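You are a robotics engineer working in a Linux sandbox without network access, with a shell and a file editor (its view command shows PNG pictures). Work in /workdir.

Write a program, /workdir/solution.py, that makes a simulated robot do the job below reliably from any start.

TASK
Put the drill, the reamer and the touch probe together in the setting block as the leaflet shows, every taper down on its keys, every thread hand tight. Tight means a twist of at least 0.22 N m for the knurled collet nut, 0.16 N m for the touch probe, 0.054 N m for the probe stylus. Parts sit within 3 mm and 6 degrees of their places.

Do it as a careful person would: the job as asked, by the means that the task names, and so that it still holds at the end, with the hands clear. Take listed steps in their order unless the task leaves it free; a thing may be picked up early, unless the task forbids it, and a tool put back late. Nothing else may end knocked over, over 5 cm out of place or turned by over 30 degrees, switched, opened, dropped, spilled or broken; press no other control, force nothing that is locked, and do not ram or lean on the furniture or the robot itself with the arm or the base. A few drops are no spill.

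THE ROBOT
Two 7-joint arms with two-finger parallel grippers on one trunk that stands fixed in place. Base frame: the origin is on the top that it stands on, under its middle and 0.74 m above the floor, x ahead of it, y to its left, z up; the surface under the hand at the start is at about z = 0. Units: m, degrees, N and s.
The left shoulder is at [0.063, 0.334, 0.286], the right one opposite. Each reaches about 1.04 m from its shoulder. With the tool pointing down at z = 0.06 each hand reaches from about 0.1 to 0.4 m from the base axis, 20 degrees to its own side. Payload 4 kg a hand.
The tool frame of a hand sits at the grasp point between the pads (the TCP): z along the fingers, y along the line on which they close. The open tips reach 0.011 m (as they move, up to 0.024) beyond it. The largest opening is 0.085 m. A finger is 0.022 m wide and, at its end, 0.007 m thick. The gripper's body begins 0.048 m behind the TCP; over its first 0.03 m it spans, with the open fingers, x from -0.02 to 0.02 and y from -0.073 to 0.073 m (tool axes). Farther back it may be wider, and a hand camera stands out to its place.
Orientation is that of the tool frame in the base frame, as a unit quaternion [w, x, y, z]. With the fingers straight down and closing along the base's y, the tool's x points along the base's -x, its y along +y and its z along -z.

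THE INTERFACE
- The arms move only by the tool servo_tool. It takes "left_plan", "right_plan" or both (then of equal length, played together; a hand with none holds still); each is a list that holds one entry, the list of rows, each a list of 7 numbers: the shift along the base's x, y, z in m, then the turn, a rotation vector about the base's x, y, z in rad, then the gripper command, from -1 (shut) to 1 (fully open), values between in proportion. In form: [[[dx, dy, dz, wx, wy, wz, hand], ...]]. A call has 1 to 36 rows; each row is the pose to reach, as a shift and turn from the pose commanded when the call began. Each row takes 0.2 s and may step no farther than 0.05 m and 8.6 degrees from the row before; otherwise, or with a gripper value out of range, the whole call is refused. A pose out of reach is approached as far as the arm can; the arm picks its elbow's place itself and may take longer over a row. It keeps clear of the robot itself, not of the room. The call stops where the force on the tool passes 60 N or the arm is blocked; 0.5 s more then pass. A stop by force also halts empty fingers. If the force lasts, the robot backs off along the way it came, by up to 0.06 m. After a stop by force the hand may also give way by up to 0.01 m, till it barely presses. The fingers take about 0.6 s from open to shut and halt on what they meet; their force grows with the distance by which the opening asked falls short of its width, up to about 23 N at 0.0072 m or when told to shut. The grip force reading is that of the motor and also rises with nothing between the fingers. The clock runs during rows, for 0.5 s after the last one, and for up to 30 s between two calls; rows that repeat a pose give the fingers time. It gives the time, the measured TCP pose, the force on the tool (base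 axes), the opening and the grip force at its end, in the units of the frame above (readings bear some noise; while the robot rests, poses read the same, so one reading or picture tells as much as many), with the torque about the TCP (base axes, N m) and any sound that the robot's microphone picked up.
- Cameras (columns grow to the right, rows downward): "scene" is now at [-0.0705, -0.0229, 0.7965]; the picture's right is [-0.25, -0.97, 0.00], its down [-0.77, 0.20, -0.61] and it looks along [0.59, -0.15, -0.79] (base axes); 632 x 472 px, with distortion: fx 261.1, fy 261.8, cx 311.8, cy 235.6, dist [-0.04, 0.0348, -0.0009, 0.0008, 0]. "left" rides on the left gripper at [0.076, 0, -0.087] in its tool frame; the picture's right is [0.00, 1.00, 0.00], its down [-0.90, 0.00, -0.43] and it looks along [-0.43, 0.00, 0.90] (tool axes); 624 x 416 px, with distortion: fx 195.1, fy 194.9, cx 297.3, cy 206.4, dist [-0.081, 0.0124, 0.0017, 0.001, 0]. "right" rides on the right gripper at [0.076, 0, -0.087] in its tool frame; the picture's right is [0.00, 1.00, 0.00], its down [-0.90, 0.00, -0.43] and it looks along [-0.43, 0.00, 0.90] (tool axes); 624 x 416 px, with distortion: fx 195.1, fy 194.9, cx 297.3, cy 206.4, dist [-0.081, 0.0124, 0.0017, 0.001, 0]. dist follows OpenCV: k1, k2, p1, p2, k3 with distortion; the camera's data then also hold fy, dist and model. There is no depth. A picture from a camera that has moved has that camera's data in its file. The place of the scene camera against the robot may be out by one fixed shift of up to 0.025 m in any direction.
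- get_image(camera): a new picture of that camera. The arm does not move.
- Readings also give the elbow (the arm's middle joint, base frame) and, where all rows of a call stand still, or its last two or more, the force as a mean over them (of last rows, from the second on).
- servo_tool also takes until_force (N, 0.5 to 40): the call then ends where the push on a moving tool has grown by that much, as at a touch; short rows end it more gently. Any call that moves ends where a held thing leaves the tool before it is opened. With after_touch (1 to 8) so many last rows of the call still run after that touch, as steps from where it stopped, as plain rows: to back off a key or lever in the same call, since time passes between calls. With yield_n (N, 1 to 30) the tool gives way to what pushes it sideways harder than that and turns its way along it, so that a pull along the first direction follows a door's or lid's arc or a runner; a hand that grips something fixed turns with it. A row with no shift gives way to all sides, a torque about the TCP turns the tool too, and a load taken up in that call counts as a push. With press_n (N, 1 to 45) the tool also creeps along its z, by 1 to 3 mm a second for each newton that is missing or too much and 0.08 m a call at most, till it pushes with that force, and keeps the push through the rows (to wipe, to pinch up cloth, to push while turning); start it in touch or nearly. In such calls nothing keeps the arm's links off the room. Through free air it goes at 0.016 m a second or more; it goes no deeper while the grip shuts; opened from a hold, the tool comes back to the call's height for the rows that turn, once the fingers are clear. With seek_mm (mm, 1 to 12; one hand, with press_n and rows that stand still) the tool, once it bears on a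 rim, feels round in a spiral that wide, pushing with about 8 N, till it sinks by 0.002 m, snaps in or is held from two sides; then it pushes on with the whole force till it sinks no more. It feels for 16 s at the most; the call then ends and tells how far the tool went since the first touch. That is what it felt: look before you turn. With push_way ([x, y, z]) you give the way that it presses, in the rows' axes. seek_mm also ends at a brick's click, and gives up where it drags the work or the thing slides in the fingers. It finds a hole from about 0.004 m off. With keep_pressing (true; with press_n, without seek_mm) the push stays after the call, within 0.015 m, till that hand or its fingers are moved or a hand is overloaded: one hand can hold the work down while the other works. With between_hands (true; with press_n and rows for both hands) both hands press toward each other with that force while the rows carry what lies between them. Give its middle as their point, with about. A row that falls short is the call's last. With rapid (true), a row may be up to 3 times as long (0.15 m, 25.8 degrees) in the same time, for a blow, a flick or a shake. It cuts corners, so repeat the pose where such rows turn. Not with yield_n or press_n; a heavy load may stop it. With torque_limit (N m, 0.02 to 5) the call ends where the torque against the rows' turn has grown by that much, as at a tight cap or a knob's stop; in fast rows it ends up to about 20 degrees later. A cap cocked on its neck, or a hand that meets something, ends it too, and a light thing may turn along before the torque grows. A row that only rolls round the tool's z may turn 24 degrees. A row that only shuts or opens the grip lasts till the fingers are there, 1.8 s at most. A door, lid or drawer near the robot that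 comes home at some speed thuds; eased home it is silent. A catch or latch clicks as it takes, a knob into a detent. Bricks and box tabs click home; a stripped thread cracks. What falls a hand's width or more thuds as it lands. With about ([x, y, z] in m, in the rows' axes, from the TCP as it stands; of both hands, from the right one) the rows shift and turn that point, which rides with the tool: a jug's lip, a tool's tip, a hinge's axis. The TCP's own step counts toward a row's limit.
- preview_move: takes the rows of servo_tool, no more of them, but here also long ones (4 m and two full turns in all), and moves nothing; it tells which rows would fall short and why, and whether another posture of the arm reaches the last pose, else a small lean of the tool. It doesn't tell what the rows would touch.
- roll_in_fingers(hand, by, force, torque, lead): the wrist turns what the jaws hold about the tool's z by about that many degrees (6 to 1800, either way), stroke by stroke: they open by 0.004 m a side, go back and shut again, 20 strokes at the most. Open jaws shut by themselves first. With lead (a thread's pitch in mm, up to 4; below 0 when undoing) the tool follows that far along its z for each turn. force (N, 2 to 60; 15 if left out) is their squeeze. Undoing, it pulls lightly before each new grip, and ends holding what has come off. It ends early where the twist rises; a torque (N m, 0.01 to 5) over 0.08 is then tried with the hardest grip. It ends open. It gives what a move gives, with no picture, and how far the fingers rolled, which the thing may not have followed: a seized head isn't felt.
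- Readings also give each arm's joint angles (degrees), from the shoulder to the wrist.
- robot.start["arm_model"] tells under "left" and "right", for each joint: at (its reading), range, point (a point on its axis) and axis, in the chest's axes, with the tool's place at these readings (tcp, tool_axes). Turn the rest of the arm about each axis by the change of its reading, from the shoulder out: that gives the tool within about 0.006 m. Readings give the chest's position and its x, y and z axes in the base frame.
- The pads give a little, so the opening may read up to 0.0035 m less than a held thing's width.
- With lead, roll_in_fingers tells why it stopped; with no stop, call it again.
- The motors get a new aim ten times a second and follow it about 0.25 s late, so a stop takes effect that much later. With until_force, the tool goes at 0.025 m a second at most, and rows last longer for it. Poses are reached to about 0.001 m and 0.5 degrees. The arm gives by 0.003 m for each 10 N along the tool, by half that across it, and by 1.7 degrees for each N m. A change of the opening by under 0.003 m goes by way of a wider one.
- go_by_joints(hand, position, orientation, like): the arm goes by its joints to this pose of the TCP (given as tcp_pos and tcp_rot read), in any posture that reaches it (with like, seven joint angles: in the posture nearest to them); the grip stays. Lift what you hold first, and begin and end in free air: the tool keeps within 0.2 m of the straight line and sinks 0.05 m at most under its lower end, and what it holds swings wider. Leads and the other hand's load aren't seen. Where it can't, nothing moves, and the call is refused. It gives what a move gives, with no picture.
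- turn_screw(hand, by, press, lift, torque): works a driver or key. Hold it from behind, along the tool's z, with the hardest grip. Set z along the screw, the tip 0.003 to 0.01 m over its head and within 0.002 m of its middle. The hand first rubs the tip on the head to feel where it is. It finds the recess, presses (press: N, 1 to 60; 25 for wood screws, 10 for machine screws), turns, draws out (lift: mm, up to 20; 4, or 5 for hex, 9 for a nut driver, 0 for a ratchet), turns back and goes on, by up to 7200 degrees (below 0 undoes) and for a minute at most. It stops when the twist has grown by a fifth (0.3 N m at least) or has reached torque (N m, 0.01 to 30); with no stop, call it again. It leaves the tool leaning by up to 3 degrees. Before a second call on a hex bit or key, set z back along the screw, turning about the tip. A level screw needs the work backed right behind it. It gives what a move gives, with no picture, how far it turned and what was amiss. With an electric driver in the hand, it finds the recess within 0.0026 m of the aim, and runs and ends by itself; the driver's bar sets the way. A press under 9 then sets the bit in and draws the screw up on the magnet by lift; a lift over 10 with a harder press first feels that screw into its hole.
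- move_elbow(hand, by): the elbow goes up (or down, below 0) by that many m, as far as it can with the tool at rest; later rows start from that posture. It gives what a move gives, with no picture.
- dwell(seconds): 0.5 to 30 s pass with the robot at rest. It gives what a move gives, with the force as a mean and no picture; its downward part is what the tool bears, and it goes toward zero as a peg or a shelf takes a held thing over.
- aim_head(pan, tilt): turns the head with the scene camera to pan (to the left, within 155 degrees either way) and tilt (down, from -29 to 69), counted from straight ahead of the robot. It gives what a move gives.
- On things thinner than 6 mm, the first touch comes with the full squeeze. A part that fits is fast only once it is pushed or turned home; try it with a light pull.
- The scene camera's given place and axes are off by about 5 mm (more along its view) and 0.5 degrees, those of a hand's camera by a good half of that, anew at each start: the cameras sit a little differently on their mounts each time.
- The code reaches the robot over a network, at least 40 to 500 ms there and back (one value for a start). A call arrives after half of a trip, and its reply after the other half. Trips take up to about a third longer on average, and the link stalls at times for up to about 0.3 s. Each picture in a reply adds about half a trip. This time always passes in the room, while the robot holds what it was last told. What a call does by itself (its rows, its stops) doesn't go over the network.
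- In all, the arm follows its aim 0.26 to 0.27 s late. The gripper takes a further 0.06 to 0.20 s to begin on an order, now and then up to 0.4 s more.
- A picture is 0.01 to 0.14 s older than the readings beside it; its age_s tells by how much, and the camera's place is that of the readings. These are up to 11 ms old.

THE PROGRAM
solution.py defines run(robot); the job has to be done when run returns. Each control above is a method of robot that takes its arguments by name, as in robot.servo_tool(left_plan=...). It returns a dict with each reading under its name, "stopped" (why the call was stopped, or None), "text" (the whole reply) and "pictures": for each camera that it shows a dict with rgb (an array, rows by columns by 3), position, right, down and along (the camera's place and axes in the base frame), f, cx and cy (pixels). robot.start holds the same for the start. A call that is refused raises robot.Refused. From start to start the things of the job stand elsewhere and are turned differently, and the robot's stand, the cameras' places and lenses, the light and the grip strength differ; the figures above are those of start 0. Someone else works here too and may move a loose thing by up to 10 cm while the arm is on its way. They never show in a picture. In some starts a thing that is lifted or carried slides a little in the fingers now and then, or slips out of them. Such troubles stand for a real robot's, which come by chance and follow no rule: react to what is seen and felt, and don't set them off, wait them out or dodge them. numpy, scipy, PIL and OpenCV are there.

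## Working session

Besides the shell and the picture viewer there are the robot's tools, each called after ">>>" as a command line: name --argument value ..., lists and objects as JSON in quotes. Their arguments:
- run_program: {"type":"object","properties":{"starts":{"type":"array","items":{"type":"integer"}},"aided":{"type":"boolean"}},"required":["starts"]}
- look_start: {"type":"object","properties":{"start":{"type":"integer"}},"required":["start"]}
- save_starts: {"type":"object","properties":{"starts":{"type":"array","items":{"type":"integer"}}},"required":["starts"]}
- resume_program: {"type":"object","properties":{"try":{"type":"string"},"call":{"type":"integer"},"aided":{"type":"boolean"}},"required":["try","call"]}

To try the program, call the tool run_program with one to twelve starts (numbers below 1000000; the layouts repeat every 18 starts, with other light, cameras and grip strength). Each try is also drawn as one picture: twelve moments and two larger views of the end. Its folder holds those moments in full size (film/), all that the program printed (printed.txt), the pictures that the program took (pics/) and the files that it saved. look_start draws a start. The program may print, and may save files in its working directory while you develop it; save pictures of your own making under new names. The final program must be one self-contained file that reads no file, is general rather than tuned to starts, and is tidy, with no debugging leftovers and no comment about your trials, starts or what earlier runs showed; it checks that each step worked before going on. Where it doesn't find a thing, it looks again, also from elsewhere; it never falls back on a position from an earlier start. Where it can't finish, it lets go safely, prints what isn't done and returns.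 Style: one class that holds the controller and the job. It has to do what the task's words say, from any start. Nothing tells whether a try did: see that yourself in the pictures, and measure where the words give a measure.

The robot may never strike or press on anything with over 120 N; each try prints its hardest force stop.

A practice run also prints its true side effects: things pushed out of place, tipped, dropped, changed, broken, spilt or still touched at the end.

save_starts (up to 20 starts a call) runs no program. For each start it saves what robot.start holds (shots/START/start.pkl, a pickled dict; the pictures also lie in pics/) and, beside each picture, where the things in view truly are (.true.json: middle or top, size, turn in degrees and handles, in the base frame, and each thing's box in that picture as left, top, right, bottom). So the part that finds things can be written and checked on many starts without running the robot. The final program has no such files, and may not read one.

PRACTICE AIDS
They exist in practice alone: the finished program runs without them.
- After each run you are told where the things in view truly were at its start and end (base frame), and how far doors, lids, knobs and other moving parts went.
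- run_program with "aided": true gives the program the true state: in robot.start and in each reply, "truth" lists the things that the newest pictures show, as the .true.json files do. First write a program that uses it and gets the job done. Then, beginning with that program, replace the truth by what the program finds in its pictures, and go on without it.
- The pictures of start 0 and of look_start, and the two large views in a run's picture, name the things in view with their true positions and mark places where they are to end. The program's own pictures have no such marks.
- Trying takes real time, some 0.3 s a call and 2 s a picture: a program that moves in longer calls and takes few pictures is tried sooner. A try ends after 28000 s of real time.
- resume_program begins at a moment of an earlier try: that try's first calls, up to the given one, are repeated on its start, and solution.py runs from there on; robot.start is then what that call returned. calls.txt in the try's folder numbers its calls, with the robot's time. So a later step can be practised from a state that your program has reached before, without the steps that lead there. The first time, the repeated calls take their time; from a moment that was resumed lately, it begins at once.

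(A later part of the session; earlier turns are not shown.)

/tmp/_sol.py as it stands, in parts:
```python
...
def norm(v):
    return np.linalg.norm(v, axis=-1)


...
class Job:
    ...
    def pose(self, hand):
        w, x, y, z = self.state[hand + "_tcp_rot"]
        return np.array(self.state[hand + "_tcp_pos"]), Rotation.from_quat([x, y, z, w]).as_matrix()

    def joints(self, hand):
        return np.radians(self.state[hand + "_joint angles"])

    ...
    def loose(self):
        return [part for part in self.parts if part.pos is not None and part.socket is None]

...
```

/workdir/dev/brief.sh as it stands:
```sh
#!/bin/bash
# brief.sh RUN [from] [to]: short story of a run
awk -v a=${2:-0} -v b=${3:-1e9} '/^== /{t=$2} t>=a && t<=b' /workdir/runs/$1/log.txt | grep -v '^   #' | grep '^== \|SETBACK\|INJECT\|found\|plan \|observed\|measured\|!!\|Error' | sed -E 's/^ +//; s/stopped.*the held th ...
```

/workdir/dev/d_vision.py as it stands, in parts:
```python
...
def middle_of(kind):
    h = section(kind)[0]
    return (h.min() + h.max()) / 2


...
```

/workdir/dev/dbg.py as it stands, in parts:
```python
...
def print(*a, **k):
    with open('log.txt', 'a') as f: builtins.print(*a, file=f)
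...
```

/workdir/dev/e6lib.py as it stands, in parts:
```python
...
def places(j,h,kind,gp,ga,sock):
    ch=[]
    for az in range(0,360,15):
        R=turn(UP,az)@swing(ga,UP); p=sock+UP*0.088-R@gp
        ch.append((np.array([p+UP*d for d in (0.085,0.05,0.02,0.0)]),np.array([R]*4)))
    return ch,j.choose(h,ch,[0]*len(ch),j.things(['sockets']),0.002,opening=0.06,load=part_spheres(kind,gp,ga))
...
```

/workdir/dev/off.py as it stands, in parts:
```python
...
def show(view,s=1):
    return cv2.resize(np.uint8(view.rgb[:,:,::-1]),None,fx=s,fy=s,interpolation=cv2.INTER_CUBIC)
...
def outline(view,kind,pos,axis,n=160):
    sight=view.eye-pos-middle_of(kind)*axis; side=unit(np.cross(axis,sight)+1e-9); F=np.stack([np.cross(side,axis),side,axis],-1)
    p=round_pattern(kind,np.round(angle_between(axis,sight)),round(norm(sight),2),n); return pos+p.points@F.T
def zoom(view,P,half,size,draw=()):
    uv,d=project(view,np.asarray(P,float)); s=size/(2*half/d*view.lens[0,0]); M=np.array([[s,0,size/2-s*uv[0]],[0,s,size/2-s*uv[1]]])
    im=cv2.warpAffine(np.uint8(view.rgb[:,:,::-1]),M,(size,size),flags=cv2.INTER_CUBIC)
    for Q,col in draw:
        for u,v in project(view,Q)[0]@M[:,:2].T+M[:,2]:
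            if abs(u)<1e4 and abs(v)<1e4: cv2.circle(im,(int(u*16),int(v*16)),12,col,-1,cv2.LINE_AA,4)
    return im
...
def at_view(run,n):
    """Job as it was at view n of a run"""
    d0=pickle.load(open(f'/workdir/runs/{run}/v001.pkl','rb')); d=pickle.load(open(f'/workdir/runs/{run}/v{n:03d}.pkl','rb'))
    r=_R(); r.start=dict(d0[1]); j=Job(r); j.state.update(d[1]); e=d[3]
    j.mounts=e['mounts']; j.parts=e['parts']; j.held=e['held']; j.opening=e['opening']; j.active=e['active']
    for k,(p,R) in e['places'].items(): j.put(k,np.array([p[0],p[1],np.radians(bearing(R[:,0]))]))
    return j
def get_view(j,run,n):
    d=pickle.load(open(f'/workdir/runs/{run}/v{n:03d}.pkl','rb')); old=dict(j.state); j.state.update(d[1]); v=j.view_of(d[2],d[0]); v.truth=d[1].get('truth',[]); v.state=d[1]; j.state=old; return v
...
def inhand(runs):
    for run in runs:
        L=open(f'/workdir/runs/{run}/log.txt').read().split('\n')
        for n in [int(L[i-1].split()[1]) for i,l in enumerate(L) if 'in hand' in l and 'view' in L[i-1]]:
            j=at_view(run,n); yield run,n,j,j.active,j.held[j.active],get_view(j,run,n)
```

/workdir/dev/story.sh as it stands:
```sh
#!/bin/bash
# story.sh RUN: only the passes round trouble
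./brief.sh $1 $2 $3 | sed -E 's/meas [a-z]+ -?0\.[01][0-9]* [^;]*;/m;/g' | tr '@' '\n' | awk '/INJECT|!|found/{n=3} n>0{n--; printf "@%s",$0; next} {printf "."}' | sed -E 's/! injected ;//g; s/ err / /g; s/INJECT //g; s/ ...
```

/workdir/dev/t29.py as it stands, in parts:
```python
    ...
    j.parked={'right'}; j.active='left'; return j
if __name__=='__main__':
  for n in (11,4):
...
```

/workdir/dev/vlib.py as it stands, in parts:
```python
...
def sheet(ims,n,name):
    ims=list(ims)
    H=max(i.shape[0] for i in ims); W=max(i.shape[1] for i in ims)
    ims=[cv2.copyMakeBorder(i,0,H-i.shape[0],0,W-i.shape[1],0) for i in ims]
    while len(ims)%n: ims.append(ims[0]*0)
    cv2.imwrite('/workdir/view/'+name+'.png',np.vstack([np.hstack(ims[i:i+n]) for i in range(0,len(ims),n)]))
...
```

>>> run_program --starts '[1,11,4,5,8,13,14,17]' --aided true

```text
start 1: the program ran to its end; ended at 2707 s after 898 calls; force stops 0; side effects: none; picture: runs/028_start1/film.png
truly, at the start (base frame, m): collet chuck middle [0.279, -0.034, 0.022], turned 151.0 degrees; collet middle [0.344, -0.229, 0.017], turned -37.0 degrees; collet chuck middle [0.418, -0.06, 0.023], turned 138.0 degrees; collet middle [0.138, -0.202, 0.017], turned 2.0 degrees; twist drill middle [0.552, -0.342, 0.049], turned -19.0 degrees; reamer middle [0.533, -0.399, 0.042], turned -19.0 degrees; probe shank middle [0.371, 0.14, 0.018], turned -69.0 degrees; knurled collet nut middle [0.309, -0.315, 0.014], turned 99.0 degrees; knurled collet nut middle [0.4, -0.509, 0.014], turned 89.0 degrees; touch probe middle [0.186, -0.295, 0.021], turned -110.0 degrees; probe stylus middle [0.513, -0.456, 0.043], turned -19.0 degrees; tool board middle [0.532, -0.399, 0.011], turned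 -19.0 degrees; taper carrier middle [0.246, 0.039, 0.037], turned -71.0 degrees
truly, at the end (base frame, m): collet chuck middle [0.378, -0.187, 0.073], turned 135.0 degrees; collet middle [0.308, -0.116, 0.125], turned 96.0 degrees; collet chuck middle [0.307, -0.116, 0.073], turned -43.0 degrees; twist drill middle [0.552, -0.342, 0.049], turned -19.0 degrees; reamer middle [0.533, -0.399, 0.042], turned -19.0 degrees; probe shank middle [0.449, -0.258, 0.068], turned -43.0 degrees; knurled collet nut middle [0.309, -0.315, 0.014], turned 99.0 degrees; knurled collet nut middle [0.4, -0.509, 0.014], turned 89.0 degrees; touch probe middle [0.186, -0.295, 0.021], turned -110.0 degrees; probe stylus middle [0.513, -0.456, 0.043], turned -19.0 degrees
done 4 cpu 551 setbacks 16 Not done (the collet was not found): collet on socket 2, drill on socket 1, reamer on socket 2, nut on socket 1, nut on socket 2, probe on socket 3, stylus on socket 3.

start 11: the program ran to its end; ended at 2228 s after 806 calls; force stops 0; side effects: none; picture: runs/028_start11/film.png
truly, at the start (base frame, m): collet chuck middle [0.432, -0.106, 0.023], turned -54.0 degrees; collet middle [0.075, -0.201, 0.017], turned -151.0 degrees; collet chuck middle [0.289, -0.313, 0.02], turned -55.0 degrees; collet middle [0.268, -0.346, 0.017], turned -100.0 degrees; twist drill middle [0.622, -0.406, 0.049], turned -70.0 degrees; reamer middle [0.566, -0.427, 0.042], turned -70.0 degrees; probe shank middle [0.311, 0.087, 0.019], turned -111.0 degrees; knurled collet nut middle [0.373, -0.059, 0.014], turned -44.0 degrees; knurled collet nut middle [0.315, -0.403, 0.014], turned -137.0 degrees; touch probe middle [0.253, -0.207, 0.021], turned -171.0 degrees; probe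 stylus middle [0.51, -0.447, 0.043], turned -70.0 degrees; tool board middle [0.566, -0.427, 0.011], turned -70.0 degrees; leaflet middle [0.724, -0.232, 0.133], turned -55.0 degrees
truly, at the end (base frame, m): collet chuck middle [0.308, -0.117, 0.073], turned -44.0 degrees; collet middle [0.307, -0.117, 0.125], turned 131.0 degrees; collet chuck middle [0.379, -0.188, 0.073], turned -43.0 degrees; collet middle [0.337, -0.146, 0.023], turned 109.0 degrees; twist drill middle [0.622, -0.406, 0.049], turned -70.0 degrees; reamer middle [0.566, -0.427, 0.042], turned -70.0 degrees; probe shank middle [0.449, -0.258, 0.068], turned 137.0 degrees; knurled collet nut middle [0.366, -0.054, 0.014], turned -62.0 degrees; knurled collet nut middle [0.315, -0.403, 0.014], turned -137.0 degrees; touch probe middle [0.253, -0.207, 0.021], turned -171.0 degrees; probe stylus middle [0.51, -0.447, 0.043], turned -70.0 degrees
done 4 cpu 514 setbacks 18 Not done (the right arm finds no way): collet on socket 2, drill on socket 1, reamer on socket 2, nut on socket 1, nut on socket 2, probe on socket 3, stylus on socket 3.

start 4: the program ran to its end; ended at 2650 s after 997 calls; force stops 0; side effects: none; picture: runs/028_start4/film.png
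truly, at the start (base frame, m): collet chuck middle [0.376, 0.449, 0.023], turned -2.0 degrees; collet middle [0.084, 0.073, 0.017], turned -156.0 degrees; collet chuck middle [0.217, 0.26, 0.023], turned -39.0 degrees; collet middle [0.184, 0.305, 0.017], turned -160.0 degrees; twist drill middle [0.334, -0.056, 0.049], turned -115.0 degrees; reamer middle [0.279, -0.031, 0.042], turned -115.0 degrees; probe shank middle [0.412, 0.638, 0.019], turned 18.0 degrees; knurled collet nut middle [0.413, 0.194, 0.014], turned 142.0 degrees; knurled collet nut middle [0.152, 0.244, 0.014], turned -30.0 degrees; touch probe middle [0.062, 0.199, 0.021], turned -52.0 degrees; probe stylus middle [0.225, -0.006, 0.043], turned -115.0 degrees; leaflet middle [0.557, -0.029, 0.133], turned -90.0 degrees; tool board middle [0.279, -0.031, 0.011], turned -115.0 degrees; taper carrier middle [0.29, 0.553, 0.037], turned -101.0 degrees
truly, at the end (base frame, m): collet chuck middle [0.285, 0.35, 0.073], turned -89.0 degrees; collet chuck middle [0.285, 0.25, 0.073], turned 88.0 degrees; twist drill middle [0.285, 0.35, 0.153], turned 178.0 degrees; reamer middle [0.285, 0.249, 0.146], turned 27.0 degrees; probe shank middle [0.285, 0.149, 0.068], turned 89.0 degrees; knurled collet nut middle [0.285, 0.35, 0.133], turned 152.0 degrees; knurled collet nut middle [0.285, 0.25, 0.133], turned -111.0 degrees; touch probe middle [0.285, 0.149, 0.129], turned -90.0 degrees; probe stylus middle [0.285, 0.149, 0.172], turned 115.0 degrees
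done 11 cpu 370 setbacks 12 All parts are seated and the threads are tight.

start 5: the program ran to its end; ended at 2322 s after 871 calls; force stops 0; side effects: none; picture: runs/028_start5/film.png
truly, at the start (base frame, m): collet chuck middle [0.3, 0.01, 0.023], turned -79.0 degrees; collet middle [0.426, 0.139, 0.017], turned -26.0 degrees; collet chuck middle [0.183, -0.146, 0.023], turned -149.0 degrees; collet middle [0.242, -0.424, 0.017], turned -90.0 degrees; twist drill middle [0.56, -0.436, 0.049], turned -76.0 degrees; reamer middle [0.501, -0.45, 0.042], turned -76.0 degrees; probe shank middle [0.138, -0.199, 0.019], turned 104.0 degrees; knurled collet nut middle [0.455, -0.121, 0.014], turned 155.0 degrees; knurled collet nut middle [0.327, -0.305, 0.014], turned 59.0 degrees; touch probe middle [0.188, -0.312, 0.021], turned 21.0 degrees; probe stylus middle [0.443, -0.464, 0.043], turned -76.0 degrees; tool board middle [0.501, -0.45, 0.011], turned -76.0 degrees; leaflet middle [0.716, -0.261, 0.133], turned -34.0 degrees; taper carrier middle [0.177, -0.028, 0.037], turned -45.0 degrees
truly, at the end (base frame, m): collet chuck middle [0.308, -0.116, 0.073], turned 136.0 degrees; collet chuck middle [0.378, -0.187, 0.073], turned 135.0 degrees; twist drill middle [0.308, -0.116, 0.153], turned -17.0 degrees; reamer middle [0.379, -0.187, 0.146], turned -75.0 degrees; probe shank middle [0.449, -0.258, 0.068], turned -46.0 degrees; knurled collet nut middle [0.308, -0.116, 0.133], turned 136.0 degrees; knurled collet nut middle [0.378, -0.187, 0.133], turned 34.0 degrees; touch probe middle [0.449, -0.258, 0.129], turned 3.0 degrees; probe stylus middle [0.449, -0.258, 0.172], turned 152.0 degrees
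done 11 cpu 293 setbacks 6 All parts are seated and the threads are tight.

start 8: the program ran to its end; ended at 1711 s after 584 calls; force stops 1, the hardest at 75 N; side effects: none; picture: runs/028_start8/film.png
truly, at the start (base frame, m): collet chuck middle [0.368, -0.029, 0.023], turned 119.0 degrees; collet middle [0.483, -0.146, 0.017], turned -106.0 degrees; collet chuck middle [0.306, 0.095, 0.023], turned 138.0 degrees; collet middle [0.132, -0.209, 0.017], turned 85.0 degrees; twist drill middle [0.46, -0.356, 0.049], turned -43.0 degrees; reamer middle [0.419, -0.401, 0.042], turned -43.0 degrees; probe shank middle [0.123, 0.211, 0.019], turned 14.0 degrees; knurled collet nut middle [0.225, -0.282, 0.014], turned -156.0 degrees; knurled collet nut middle [0.065, -0.098, 0.014], turned -43.0 degrees; touch probe middle [0.242, -0.152, 0.021], turned -135.0 degrees; probe stylus middle [0.378, -0.445, 0.043], turned -43.0 degrees; tool board middle [0.419, -0.401, 0.011], turned -43.0 degrees; leaflet middle [0.685, -0.302, 0.133], turned -43.0 degrees
truly, at the end (base frame, m): collet chuck middle [0.237, -0.046, 0.073], turned -46.0 degrees; collet chuck middle [0.308, -0.117, 0.073], turned -44.0 degrees; collet middle [0.308, -0.117, 0.125], turned 121.0 degrees; twist drill middle [0.237, -0.047, 0.153], turned 30.0 degrees; reamer middle [0.308, -0.117, 0.146], turned 17.0 degrees; probe shank middle [0.378, -0.188, 0.068], turned -45.0 degrees; knurled collet nut middle [0.237, -0.046, 0.133], turned 175.0 degrees; knurled collet nut middle [0.308, -0.117, 0.133], turned -37.0 degrees; touch probe middle [0.378, -0.188, 0.129], turned -152.0 degrees; probe stylus middle [0.378, -0.188, 0.172], turned -17.0 degrees
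done 11 cpu 156 setbacks 4 All parts are seated and the threads are tight.

start 13: the program ran to its end; ended at 1851 s after 638 calls; force stops 0; side effects: none; picture: runs/028_start13/film.png
truly, at the start (base frame, m): collet chuck middle [0.131, -0.061, 0.023], turned -72.0 degrees; collet middle [0.285, -0.247, 0.017], turned -40.0 degrees; collet chuck middle [0.24, -0.002, 0.023], turned 120.0 degrees; collet middle [0.422, -0.192, 0.017], turned -93.0 degrees; twist drill middle [0.524, -0.409, 0.049], turned -43.0 degrees; reamer middle [0.484, -0.453, 0.042], turned -43.0 degrees; probe shank middle [0.255, -0.07, 0.023], turned -142.0 degrees; knurled collet nut middle [0.302, -0.362, 0.014], turned -162.0 degrees; knurled collet nut middle [0.531, -0.29, 0.014], turned 49.0 degrees; touch probe middle [0.412, -0.102, 0.021], turned -159.0 degrees; probe stylus middle [0.443, -0.497, 0.043], turned -43.0 degrees; taper carrier middle [0.204, 0.066, 0.037], turned -51.0 degrees; leaflet middle [0.719, -0.228, 0.133], turned -46.0 degrees
truly, at the end (base frame, m): collet chuck middle [0.343, -0.223, 0.073], turned -44.0 degrees; collet middle [0.343, -0.223, 0.125], turned -43.0 degrees; collet chuck middle [0.272, -0.152, 0.073], turned -45.0 degrees; collet middle [0.272, -0.152, 0.125], turned -62.0 degrees; twist drill middle [0.272, -0.152, 0.153], turned 3.0 degrees; reamer middle [0.342, -0.223, 0.146], turned -74.0 degrees; probe shank middle [0.413, -0.293, 0.068], turned 134.0 degrees; knurled collet nut middle [0.343, -0.223, 0.133], turned -157.0 degrees; knurled collet nut middle [0.272, -0.152, 0.133], turned 57.0 degrees; touch probe middle [0.413, -0.293, 0.129], turned 146.0 degrees; probe stylus middle [0.413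, -0.293, 0.172], turned 103.0 degrees
done 11 cpu 284 setbacks 9 All parts are seated and the threads are tight.

start 14: the program ran to its end; ended at 1748 s after 611 calls; force stops 0; side effects: none; picture: runs/028_start14/film.png
truly, at the start (base frame, m): collet chuck middle [0.122, -0.242, 0.023], turned -136.0 degrees; collet middle [0.347, 0.06, 0.017], turned 171.0 degrees; collet chuck middle [0.232, -0.204, 0.023], turned 48.0 degrees; collet middle [0.364, -0.298, 0.017], turned -32.0 degrees; twist drill middle [0.603, -0.324, 0.049], turned -46.0 degrees; reamer middle [0.56, -0.366, 0.042], turned -46.0 degrees; probe shank middle [0.216, -0.098, 0.019], turned 137.0 degrees; knurled collet nut middle [0.43, -0.512, 0.014], turned -119.0 degrees; knurled collet nut middle [0.468, -0.146, 0.014], turned -88.0 degrees; touch probe middle [0.323, -0.403, 0.021], turned -83.0 degrees; probe stylus middle [0.517, -0.408, 0.043], turned -46.0 degrees; tool board middle [0.56, -0.366, 0.011], turned -46.0 degrees
truly, at the end (base frame, m): collet chuck middle [0.378, -0.188, 0.073], turned -44.0 degrees; collet chuck middle [0.308, -0.117, 0.073], turned -44.0 degrees; twist drill middle [0.308, -0.117, 0.153], turned -16.0 degrees; reamer middle [0.378, -0.188, 0.146], turned -15.0 degrees; probe shank middle [0.449, -0.258, 0.068], turned -45.0 degrees; knurled collet nut middle [0.378, -0.188, 0.133], turned -83.0 degrees; knurled collet nut middle [0.308, -0.117, 0.133], turned -94.0 degrees; touch probe middle [0.449, -0.258, 0.129], turned -10.0 degrees; probe stylus middle [0.449, -0.258, 0.172], turned 18.0 degrees
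done 11 cpu 192 setbacks 3 All parts are seated and the threads are tight.

start 17: the program ran to its end; ended at 4641 s after 1555 calls; force stops 0; side effects: none; picture: runs/028_start17/film.png
truly, at the start (base frame, m): collet chuck middle [0.056, -0.156, 0.023], turned -42.0 degrees; collet middle [0.34, -0.334, 0.017], turned -146.0 degrees; collet chuck middle [0.42, -0.025, 0.023], turned 39.0 degrees; collet middle [0.409, -0.297, 0.017], turned -27.0 degrees; twist drill middle [0.518, -0.378, 0.049], turned -56.0 degrees; reamer middle [0.469, -0.412, 0.042], turned -56.0 degrees; probe shank middle [0.194, -0.289, 0.019], turned 133.0 degrees; knurled collet nut middle [0.495, -0.052, 0.014], turned -144.0 degrees; knurled collet nut middle [0.261, -0.198, 0.014], turned -42.0 degrees; touch probe middle [0.492, -0.58, 0.021], turned -90.0 degrees; probe stylus middle [0.419, -0.446, 0.043], turned -56.0 degrees; tool board middle [0.469, -0.412, 0.011], turned -56.0 degrees; leaflet middle [0.708, -0.259, 0.133], turned -52.0 degrees
truly, at the end (base frame, m): collet chuck middle [0.378, -0.187, 0.073], turned -46.0 degrees; collet chuck middle [0.307, -0.116, 0.073], turned 136.0 degrees; twist drill middle [0.307, -0.117, 0.153], turned -65.0 degrees; reamer middle [0.378, -0.187, 0.146], turned 133.0 degrees; probe shank middle [0.449, -0.258, 0.068], turned -44.0 degrees; knurled collet nut middle [0.307, -0.116, 0.133], turned -156.0 degrees; knurled collet nut middle [0.378, -0.187, 0.133], turned -71.0 degrees; touch probe middle [0.449, -0.258, 0.129], turned -1.0 degrees; probe stylus middle [0.49, -0.328, 0.006], turned 121.0 degrees
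done 10 cpu 1036 setbacks 35 Not done (the stylus was not found): stylus on socket 3.
```

```bash
cd /workdir/dev; for r in 1 11; do echo "-- $r"; ./story.sh 028_start$r 100 | cut -c1-3800; done
```

```text
-- 1
.@158;!! go_by_joints it found no way there; nothing moved;@186;meas chuck 0.39 0.0835 [0,0,0] 0/0;meas chuck 0.4 0.0835 [0,0,0] 0/0;@228;meas chuck 0.37 0.0765 [0,0,-1] 0/0;meas chuck 0.37 0.077 [0,0,-1] 0/0;.@280;drop chuck [ 0.28  -0.027  0.173] [0.43 0.89 0.16];@286;found chuck 0.24 [-2,0,0] 74/74;obs chuck 0.24 [-2,-1,0] 78/74;@321;obs shank 0.15 [0,0,1] 74/75;plan shank right 55 0.012 0.0 0.066 1.4 seat;@359;drop shank [0.369 0.132 0.125] [-0.57  0.75  0.34];@365;m;m;m;found shank 0.14 [0,0,0] 74/74;obs shank 0.18 [0,0,0] 74/74;plan shank right 75 0.012 2.3 0.066 7.9 seat;@588;@618;meas shank 0.27 0.084 [0,1,0] 0/0;meas shank 0.26 0.084 [0,1,0] 0/0;.......@891;drop collet [ 0.214 -0.155  0.115] [-0.01  0.02  1.  ];@897;found collet 0.15 [0,1,0] 79/83;obs collet 0.33 [0,0,0] 0/0;plan collet right 0 0.03 0.0 0.045 2.2 seat;drop in lift collet;@963;found collet 0.17 [0,0,0] 82/83;obs collet 0.26 [0,0,0] 84/83;plan collet right 60 0.0295 1.6 0.045 3.3 seat;@1021;@1043;meas collet 0.3 0.108 [-1,0,0] 0/0;meas collet 0.27 0.108 [-1,0,0] 0/0;.@1088;obs collet 0.12 [0,0,0] 82/83;! the collet cannot be gripped where it is ;@1112;obs collet 0.12 [0,0,0] 84/83;! the collet cannot be gripped where it is ;@1136;obs collet 0.06 [0,0,0] 84/83;! the collet cannot be gripped where it is ;@1155;m;m;m;m;m;m;found collet 0.15 [-475,140,-7] 84/83;! the right arm finds no way ;@1461;obs collet 0.12 [-447,165,-7] 84/83;@1527;obs collet 0.13 [-448,176,-7] 83/83;.@1631;obs collet 0.1 [-449,157,-7] 84/83;found collet 0.13 [-538,96,-7] 82/83;@1666;! the right arm finds no way ;@1671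;obs collet 0.07 [-558,87,-7] 83/83;found collet 0.14 [-542,31,-7] 86/83;@1721;! the right arm finds no way ;@1721;! the right arm finds no way ;@1721;obs collet 0.13 [-563,20,-7] 83/83;@1786;obs collet 0.09 [-576,-10,-7] 83/83;@1797;m;m;m;m;m;m;! the collet was not found ;@2152;m;m;m;found collet 0.15 [0,0,0] 82/83;obs collet 0.16 [0,0,0] 84/83;! the collet cannot be gripped where it is ;@2313;obs collet 0.12 [0,0,0] 84/83;! the collet cannot be gripped where it is ;@2329;obs collet 0.1 [0,-1,1] 83/83;! the collet cannot be gripped where it is ;@2346;m;m;m;m;m;! the collet was not found ;@2674;Not done (the collet was not found): collet on socket 2,drill on socket 1,reamer on socket 2,nut on socket 1,n;
-- 11
.@105;obs chuck 0.27 [-1,-1,0] 89/88;plan chuck right 75 0.012 0.9 0.066 3.0 seat;! the chuck has slipped out ;@163;found chuck 0.26 [0,-1,0] 90/88;obs chuck 0.28 [0,-1,0] 90/88;plan chuck right 75 0.012 0.9 0.066 3.0 seat;@213;@236;meas chuck 0.36 0.0835 [0,0,0] 0/0;meas chuck 0.35 0.084 [0,0,0] 0/0;......@408;obs chuck 0.24 [-1,1,1] 76/75;plan chuck right 55 0.038 2.6 0.052 7.3 aside;drop chuck [ 0.404 -0.086  0.152] [ 0.48 -0.86  0.15];@451;found chuck 0.22 [0,0,0] 75/75;obs chuck 0.23 [1,0,1] 76/75;plan chuck right 55 0.012 0.0 0.066 0.9 seat;@503;@523;meas chuck 0.25 0.0835 [0,-1,0] 0/0;meas chuck 0.29 0.083 [0,-1,-1] 0/0;..@603;drop collet [ 0.314 -0.158  0.143] [0.01 0.   1.  ];@608;found collet 0.24 [0,0,0] 83/83;obs collet 0.25 [0,0,0] 0/0;plan collet right 35 0.0295 1.0 0.045 2.2 seat;@668;@681;meas collet 0.45 0.108 [0,-1,0] 0/0;meas collet 0.34 0.1075 [0,-1,0] 0/0;.@716;obs collet 0.2 [-1,-1,-2] 94/83;! the collet cannot be gripped where it is ;@737;obs collet 0.15 [-1,-1,-1] 94/83;! the collet cannot be gripped where it is ;@753;obs collet 0.12 [-1,-1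,-1] 93/83;! the collet cannot be gripped where it is ;@771;obs collet 0.09 [-1,-1,-1] 94/83;! the collet cannot be gripped where it is ;@788;m;m;m;m;m;! the collet was not found ;@1070;m;m;m;m;m;found collet 0.16 [0,0,0] 82/83;obs collet 0.15 [1,0,0] 83/83;! the collet cannot be gripped where it is ;@1392;obs collet 0.11 [1,0,0] 82/83;found collet 0.15 [-38,72,-7] 68/83;! the collet cannot be gripped where it is ;@1411;obs collet 0.08 [-33,85,-6] 180/83;! the collet cannot be gripped where it is ;@1447;m;m;m;m;m;! the collet was not found ;@1699;m;m;found collet 0.15 [0,-1,0] 83/83;obs collet 0.24 [0,0,0] 84/83;! the collet cannot be gripped where it is ;@1877;obs collet 0.18 [0,0,0] 83/83;! the collet cannot be gripped where it is ;@1911;obs collet 0.15 [-1,0,2] 95/83;! the collet cannot be gripped where it is ;@1943;obs collet 0.15 [0,0,0] 104/83;! the collet cannot be gripped where it is ;@1972;obs collet 0.12 [0,0,0] 84/83;! the collet cannot be gripped where it is ;@2003;m;m;m;m;m;! the right arm finds no way ;@2194;
```

```bash
cd /workdir/dev; echo "-- 8"; grep -n -B7 -A4 "passed\|60 N\|force on" ../runs/028_start8/log.txt | cut -c1-260 | head -40; grep -h "SETBACK" ../runs/028_*/log.txt | sed -E 's/stopped in row [0-9]+ //; s/(left|right)/X/g' | cut -c1-120 | sort | uniq -c | sort -rn
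```

```text
-- 8
94-   #60 t179.0 l go_by_joints  -> [246.9,-46.2,189.3] F[0.0,-0.1,-4.3] Mz0.03 o45.8 
95-   view 22 left
96-   in hand chuck 65 0.6 believed err [-0.4, -0.1, 0.8] tilt 0/1
97-   #62 t180.7 l 1r [0.1,-0.3,-9.4] 0d {'until_force': 5} -> [246.5,-47.1,180.5] F[0.6,0.1,-4.8] Mz0.03 o45.8 
98-   #63 t182.0 l 2r [0.5,0.6,-7.6] 0d {'until_force': 5} -> [247.2,-47.5,172.7] F[-0.2,-0.6,-5.2] Mz0.02 o45.8 
99-   #64 t183.2 l 2r [-0.2,1.0,-4.8] 0d {'until_force': 5} -> [247.2,-46.7,167.9] F[-0.1,0.4,-4.2] Mz0.0 o45.8 
100-   #65 t186.0 l 10r [-0.2,0.2,-44.0] 0d {'until_force': 5} -> [247.6,-44.4,124.2] F[-0.1,-0.7,-5.2] Mz0.01 o45.8 
101:   #66 t189.6 l 14r [-0.6,-2.1,-33.3] 0d {'until_force': 4} -> [246.6,-46.2,97.3] F[0.3,-0.1,-3.8] Mz0.03 o45.8 {'stopped': "stopped in row 14 (left hand): the force on the tool changed by as much as was asked; the commanded pose now lies on the row's line
102-   foot [-0.0004  0.0001  0.0814]
103-   #67 t191.0 l 2r [0.0,0.0,0.0] 0d  -> [246.4,-45.0,97.3] F[-0.4,0.0,-0.4] Mz-0.02 o60.5 
104-   #68 t192.6 l 4r [54.3,0.4,25.5] 0d  -> [301.8,-44.2,122.8] F[0.6,-0.5,0.0] Mz0.03 o60.5 
105-== 192.6 0
--
174-   review nut 0.42
175-   review nut 0.57
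176-   review probe 0.42
177-   #118 t307.4 l go_by_joints  -> [253.9,-171.9,187.5] F[-0.3,-0.2,0.6] Mz0.01 o85.1 
178-   #119 t309.0 l 4r [-0.4,2.4,-52.7] 0d  -> [253.9,-169.8,135.1] F[0.7,0.1,-0.1] Mz0.03 o85.1 
179-   view 37 left
180-   measured chuck 0.35 0.084 err [0.1, -0.3, 0.0] tilt 0/0
181:   #121 t312.1 l 16r [110.8,345.8,88.2] 99d  -> [309.7,-93.8,148.5] F[-3.4,-0.3,3.3] Mz-0.02 o85.6 {'stopped': 'stopped in row 8 (left hand): the force on the tool passed its limit at 75 N (the readings are from after the stop); the commanded pose is now t
182:SETBACK the left arm stopped: stopped in row 8 (left hand): the force on the tool passed its limit at 75 N (the readings are from after the stop); the commanded pose is now the measured one 
183-== 312.1 1
184-   #122 t314.3 l 7r [-56.2,-75.7,-13.7] 32d  -> [254.1,-169.6,132.5] F[-1.0,-0.6,0.2] Mz0.0 o85.3 {'stops so far': '1,the hardest at 75 N'}
185-   view 38 left
186-   measured chuck 0.34 0.0845 err [-0.9, -0.3, 0.5] tilt 0/0
--
233-   #159 t407.9 l 11r [-18.8,-183.6,-81.7] 47d  -> [373.0,-189.2,191.3] F[-0.1,0.0,-4.0] Mz-0.01 o45.3 {'stops so far': '1,the hardest at 75 N'}
234-   view 47 left
235-   in hand shank 55 0.0 believed err [-1.2, -0.4, -2.6] tilt 0/2
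236-   #161 t409.5 l 1r [-1.9,1.1,-9.0] 0d {'until_force': 5} -> [370.9,-187.7,182.8] F[-0.2,0.3,-3.5] Mz0.0 o45.3 {'stops so far': '1,the hardest at 75 N'}
237-   #162 t410.8 l 2r [0.2,-0.4,-7.5] 0d {'until_force': 5} -> [369.6,-187.8,175.0] F[-0.7,-0.2,-4.5] Mz0.0 o45.3 {'stops so far': '1,the hardest at 75 N'}
238-   #163 t412.0 l 2r [1.5,-0.3,-4.7] 0d {'until_force': 5} -> [371.7,-189.0,170.6] F[0.3,0.1,-4.5] Mz-0.01 o45.3 {'stops so far': '1,the hardest at 75 N'}
239-   #164 t414.9 l 10r [-0.6,0.9,-44.3] 0d {'until_force': 5} -> [370.0,-187.6,125.8] F[-0.1,0.1,-6.0] Mz-0.04 o45.3 {'stops so far': '1,the hardest at 75 N'}
240:   #165 t417.6 l 14r [1.1,-0.5,-32.5] 0d {'until_force': 4} -> [370.4,-187.6,110.0] F[0.2,-0.7,-3.5] Mz0.05 o45.3 {'stopped': "stopped in row 10 (left hand): the force on the tool changed by as much as was asked; the commanded pose now lies on the row's li
241-   foot [-0.0007  0.0005  0.0917]
242-   #166 t420.0 l 8r [0.0,0.0,0.0] 0d {'press_n': 7,'push_way': [0,0,-1]} -> [371.2,-187.8,108.0] F[1.1,-1.1,2.1] Mz0.04 o45.3 {'stops so far': '1,the hardest at 75 N'}
243-   foot [-0.0001  0.0005  0.0896]
244-   #167 t422.3 l 2r [0.0,0.0,0.0] 0d  -> [371.7,-187.3,107.7] F[1.2,-0.9,2.7] Mz-0.05 o60.4 {'stops so far': '1,the hardest at 75 N'}
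--
     33 SETBACK injected 
     19 SETBACK the X arm finds no way 
     18 SETBACK the collet cannot be gripped where it is 
     10 SETBACK the reamer cannot be gripped where it is 
      8 SETBACK the stylus cannot be gripped where it is 
      4 SETBACK the stylus was not found 
      4 SETBACK the collet was not found 
      3 SETBACK the chuck has slipped out 
      1 SETBACK the stylus is not between the fingers 
      1 SETBACK the probe was not found 
      1 SETBACK the X arm stopped: stopped (X hand): the held thing X the tool; the commanded pose is now the measured one 
      1 SETBACK the X arm stopped: (X hand): the force on the tool passed its limit at 75 N (the readings are from after the sto
```

```bash
cd /workdir/dev; sed -n 160,176p ../runs/028_start8/log.txt | cut -c1-170; cat > t32.py <<'EOF'
from off import *
run='028_start8'; j=at_view(run,37); h='left'
print([(p.kind,p.socket,None if p.pos is None else p.pos.round(3)) for p in j.parts[:4]], j.work, np.degrees(j.joints(h)).round(), j.opening)
p0,R0=j.pose(h); print(p0,R0)
j2=at_view(run,38); print(j2.pose(h), np.degrees(j2.joints(h)).round())
v=get_view(j,run,37); v2=get_view(j2,run,38)
sheet([show(v),show(v2)],2,'a')
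print([(t['name'],t['centre'],t['tilt']) for t in v2.truth])
EOF
python t32.py; grep -n "^12[0-3] " ../runs/028_start8/calls.txt | cut -c1-200
```

```text
   #108 t275.8 l 2r [0.0,0.0,0.0] 0d  -> [298.0,-118.6,190.7] F[-0.4,-0.2,-0.3] Mz0.02 o85.1 
   #109 t278.8 l 9r [-11.8,-3.2,82.1] 40d  -> [285.4,-121.3,272.2] F[0.1,1.0,-0.2] Mz-0.02 o85.1 
   #110 t282.0 l 12r [-17.8,1.1,-89.2] 68d  -> [268.7,-122.3,183.6] F[0.6,-0.4,0.0] Mz-0.02 o85.1 
   view 33 left
   #112 t288.7 l go_by_joints  -> [279.7,-32.6,183.2] F[-0.3,0.6,-0.1] Mz-0.01 o85.1 
   view 34 left
   #114 t294.8 l go_by_joints  -> [355.5,-98.0,183.2] F[-0.2,0.3,0.1] Mz0.0 o85.1 
   view 35 left
   #116 t297.9 l 9r [-158.5,48.6,-0.2] 45d  -> [196.4,-50.0,179.3] F[0.1,-0.7,-0.6] Mz0.01 o85.1 
   view 36 left
carrier [ 0.1669  0.0968 -0.7002] 0.7517187331342527
leaflet [ 0.6888 -0.3017 -0.7449] 0.6524472375135899
board [ 0.4198 -0.4023 -0.7439] 0.6360414851973711
   review collet 0.3
   review nut 0.42
   review nut 0.57
   review probe 0.42
[('chuck', 1, None), ('chuck', 0, array([ 0.237, -0.046,  0.078])), ('shank', None, array([0.125, 0.201, 0.022])), ('collet', None, array([ 0.483, -0.147,  0.   ]))] [ 0.3081 -0.1173  0.    ] [ 93.  46.  -3.  94.  61.  64. 134.] {'left': 0.085, 'right': 0.085}
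[ 0.2539 -0.1698  0.1351] [[-0.0013  0.6402  0.7682]
 [ 1.      0.0013  0.0006]
 [-0.0006  0.7682 -0.6402]]
(array([ 0.2541, -0.1696,  0.1325]), array([[-0.0101,  0.6155,  0.788 ],
       [ 0.9999,  0.0077,  0.0069],
       [-0.0018,  0.7881, -0.6156]])) [ 95.  48.  -0.  94.  61.  65. 133.]
[('collet chuck', [0.237, -0.046, 0.073], 0), ('collet', [0.483, -0.146, 0.017], 0), ('collet chuck', [0.309, -0.117, 0.079], 0), ('collet', [0.132, -0.209, 0.017], 0), ('twist drill', [0.46, -0.356, 0.049], 0), ('reamer', [0.419, -0.401, 0.042], 0), ('probe shank', [0.123, 0.211, 0.019], 74), ('knurled collet nut', [0.225, -0.282, 0.014], 0), ('knurled collet nut', [0.065, -0.098, 0.014], 0), ('touch probe', [0.242, -0.152, 0.021], 0), ('probe stylus', [0.378, -0.445, 0.043], 0), ('taper carrier', [0.164, 0.099, 0.037], 0), ('tool board', [0.419, -0.401, 0.011], 0)]
120:120 309.3 s get_image
121:121 312.1 s servo_tool
122:122 314.3 s servo_tool
123:123 314.6 s get_image
```

View /workdir/view/a.png

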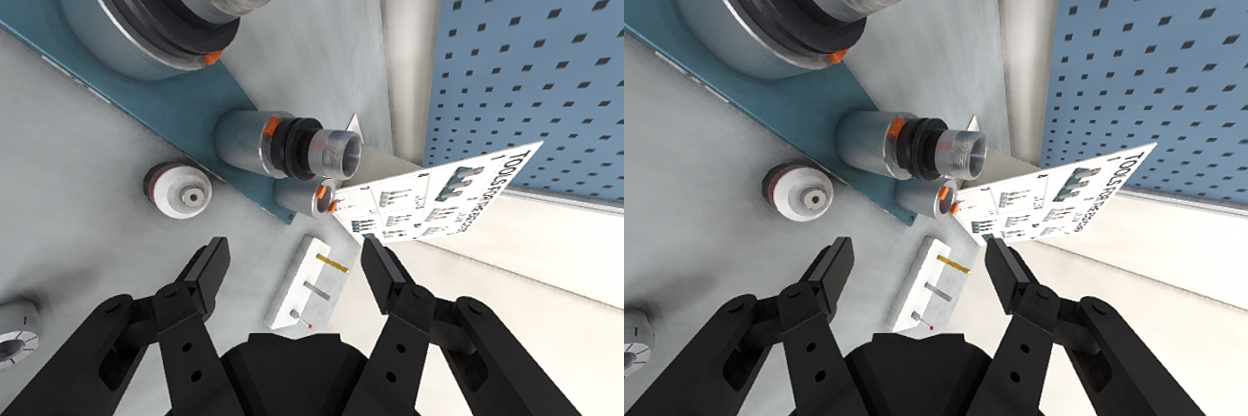

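```bash
cd /workdir/dev; echo "-- 17"; ./story.sh 028_start17 900 | sed 's/m;//g; s/ where it is//g' | cut -c1-3300; cat > t33.py <<'EOF'
from off import *
def cases(run):
    L=open(f'/workdir/runs/{run}/log.txt').read().split('\n'); n=0; seen=[]
    for l in L:
        if l.startswith('   view '): n=int(l.split()[1])
        if 'cannot be gripped' in l:
            kind=l.split()[2]; j=at_view(run,n); v=get_view(j,run,n)
            for p in j.loose():
                if p.kind==kind and not any(k==kind and norm(p.pos-q)<0.02 for k,q in seen):
                    seen.append((kind,p.pos)); yield n,j,p,v
if __name__=='__main__':
  ims=[]
  for run in sys.argv[1:]:
    for n,j,p,v in cases(run):
        R=j.places['block'][1]; m=p.pos+middle_of(p.kind)*p.axis
        print(run,n,p.kind,((m-j.work)@R).round(3),(p.axis@R).round(2),j.miss(p))
        im=zoom(v,m,0.11,300,[(outline(v,p.kind,p.pos,p.axis,60),(0,255,0))]); cv2.putText(im,f'{run[9:]} {n}',(4,16),0,0.5,(0,0,255),1); ims.append(im)
  sheet(ims,4,'a')
EOF
python t33.py 028_start{1,11,17,4,5,13}
```

```text
-- 17
.........@1176;drop collet [ 0.411 -0.299  0.139] [ 0. -0.  1.];@1181;found collet 0.25 [0,0,0] 0/0;obs collet 0.3 [0,0,0] 0/0;plan collet right 0 0.03 0.0 0.045 0.9 seat;@1238;@1256;meas collet 0.42 0.1075 [0,0,0] 0/0;meas collet 0.41 0.1075 [0,0,0] 0/0;....@1346;drop drill [ 0.518 -0.379  0.106] [-0. -0.  1.];@1350;found drill 0.42 [0,-2,0] 90/90;obs drill 0.54 [2,-5,-5] 95/90;@1383;obs reamer 0.45 [0,-1,0] 0/0;plan reamer right 0 0.06 0.0 0.029 0.4 seat;drop in lift reamer;@1413;found reamer 0.21 [0,-1,0] 89/90;obs reamer 0.25 [-3,-1,0] 91/90;@1446;obs reamer 0.27 [0,0,0] 91/90;plan reamer right 110 0.025 6.8 0.022 11.1 aside;@1500;obs reamer 0.24 [-1,-3,0] 91/90;plan reamer right 75 0.054 4.2 0.029 5.3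 seat;..@1578;found reamer 0.14 [96,-25,-141] 90/0;obs drill 0.51 [1,-3,0] 90/90;plan drill right 90 0.056 4.3 0.03 6.3 pull;@1649;obs drill 0.49 [0,-2,0] 90/90;plan drill right 75 0.056 4.2 0.03 5.8 seat;@1680;..@1753;obs reamer 0.16 [106,-41,-130] 107/0;! the reamer cannot be gripped ;@1784;obs reamer 0.14 [113,-52,-140] 91/0;@1797;obs reamer 0.15 [95,-36,-139] 91/0;! the reamer cannot be gripped ;@1832;obs reamer 0.14 [105,-46,-139] 91/0;! the reamer cannot be gripped ;@1869;obs reamer 0.13 [107,-46,-136] 91/0;! the reamer cannot be gripped ;@1895;obs reamer 0.11 [115,-45,-128] 111/0;! the reamer cannot be gripped ;@1926;meas reamer 0.22 0.1135 [0,0,5] 0/0;meas reamer 0.24 0.109 [0,0,1] 0/0;@1958;meas reamer 0.22 0.109 [0,0,1] 0/0;.....@2209;drop nut [ 0.26  -0.199  0.099] [ 0. -0.  1.];@2214;found nut 0.51 [0,0,0] 180/180;obs nut 0.56 [0,0,0] 180/180;plan nut left 160 0.008 4.4 0.063 8.5 aside;@2319;obs nut 0.45 [0,0,0] 90/90;plan nut right 75 0.016 2.5 0.063 4.3 seat;@2375;!! go_by_joints it found no way there; nothing moved;@2438;meas nut 0.51 0.124 [0,-1,0] 0/0;meas nut 0.52 0.124 [0,-1,0] 0/0;@2566;meas nut 0.44 0.1195 [0,-1,0] 0/0;meas nut 0.41 0.1195 [0,-1,0] 0/0;....@2757;drop stylus [ 0.442 -0.352  0.138] [ 0.01 -0.01  1.  ];@2762;found stylus 0.17 [0,-1,0] 89/90;obs stylus 0.12 [1,-1,2] 90/90;! the stylus cannot be gripped ;@2813;obs stylus 0.11 [0,-2,2] 92/90;! the stylus cannot be gripped ;@2833;! the stylus was not found ;@3145;found stylus 0.15 [0,-1,0] 91/90;obs stylus 0.11 [1,-2,1] 92/90;! the stylus cannot be gripped ;@3300;! the right arm finds no way ;@3492;! the right arm finds no way ;@3806;! the stylus was not found ;@4139;found stylus 0.16 [0,0,0] 90/90;obs stylus 0.14 [0,-2,1] 91/90;! the stylus cannot be gripped ;@4305;obs stylus 0.11 [1,-1,9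] 61/90;! the stylus cannot be gripped ;@4321;! the stylus was not found ;@4606;Not done (the stylus was not found): stylus on socket 3.;
028_start1 113 collet [-0.264  0.023  0.019] [ 0.77 -0.61  0.19] err [-0.6, 1.3, 0.1] tilt 79/83
028_start11 85 collet [-0.059  0.001  0.024] [0.54 0.83 0.13] err [0.5, -0.6, 0.5] tilt 83/83
028_start11 169 collet [-0.138  0.025  0.015] [ 0.38 -0.85  0.37] err [-38.6, 72.4, -7.8] tilt 68/83
028_start11 230 collet [-0.061  0.     0.026] [-0.56 -0.82 -0.08] err [-1.2, 0.4, 2.6] tilt 95/83
028_start17 170 reamer [0.086 0.051 0.005] [ 1.   -0.01 -0.01] err [97.2, -24.5, -141.0] tilt 90/0
028_start17 174 reamer [0.117 0.042 0.006] [ 1.   -0.03 -0.01] err [113.0, -52.9, -140.2] tilt 91/0
028_start17 180 reamer [0.109 0.044 0.01 ] [-1.    0.02 -0.02] err [107.9, -46.4, -136.1] tilt 91/0
028_start17 238 stylus [ 0.179 -0.021  0.007] [0.16 0.99 0.01] err [0.1, -1.5, 0.7] tilt 89/90
028_start4 182 stylus [0.16  0.035 0.006] [-0.2   0.98  0.  ] err [0.5, -0.3, 0.4] tilt 90/90
028_start13 86 reamer [ 0.152 -0.003  0.008] [ 0.01 -1.    0.02] err [-75.4, 5.7, 3.5] tilt 89/90
028_start13 90 reamer [0.153 0.001 0.009] [0.01 1.   0.01] err [-71.5, 7.7, 4.1] tilt 90/90
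```

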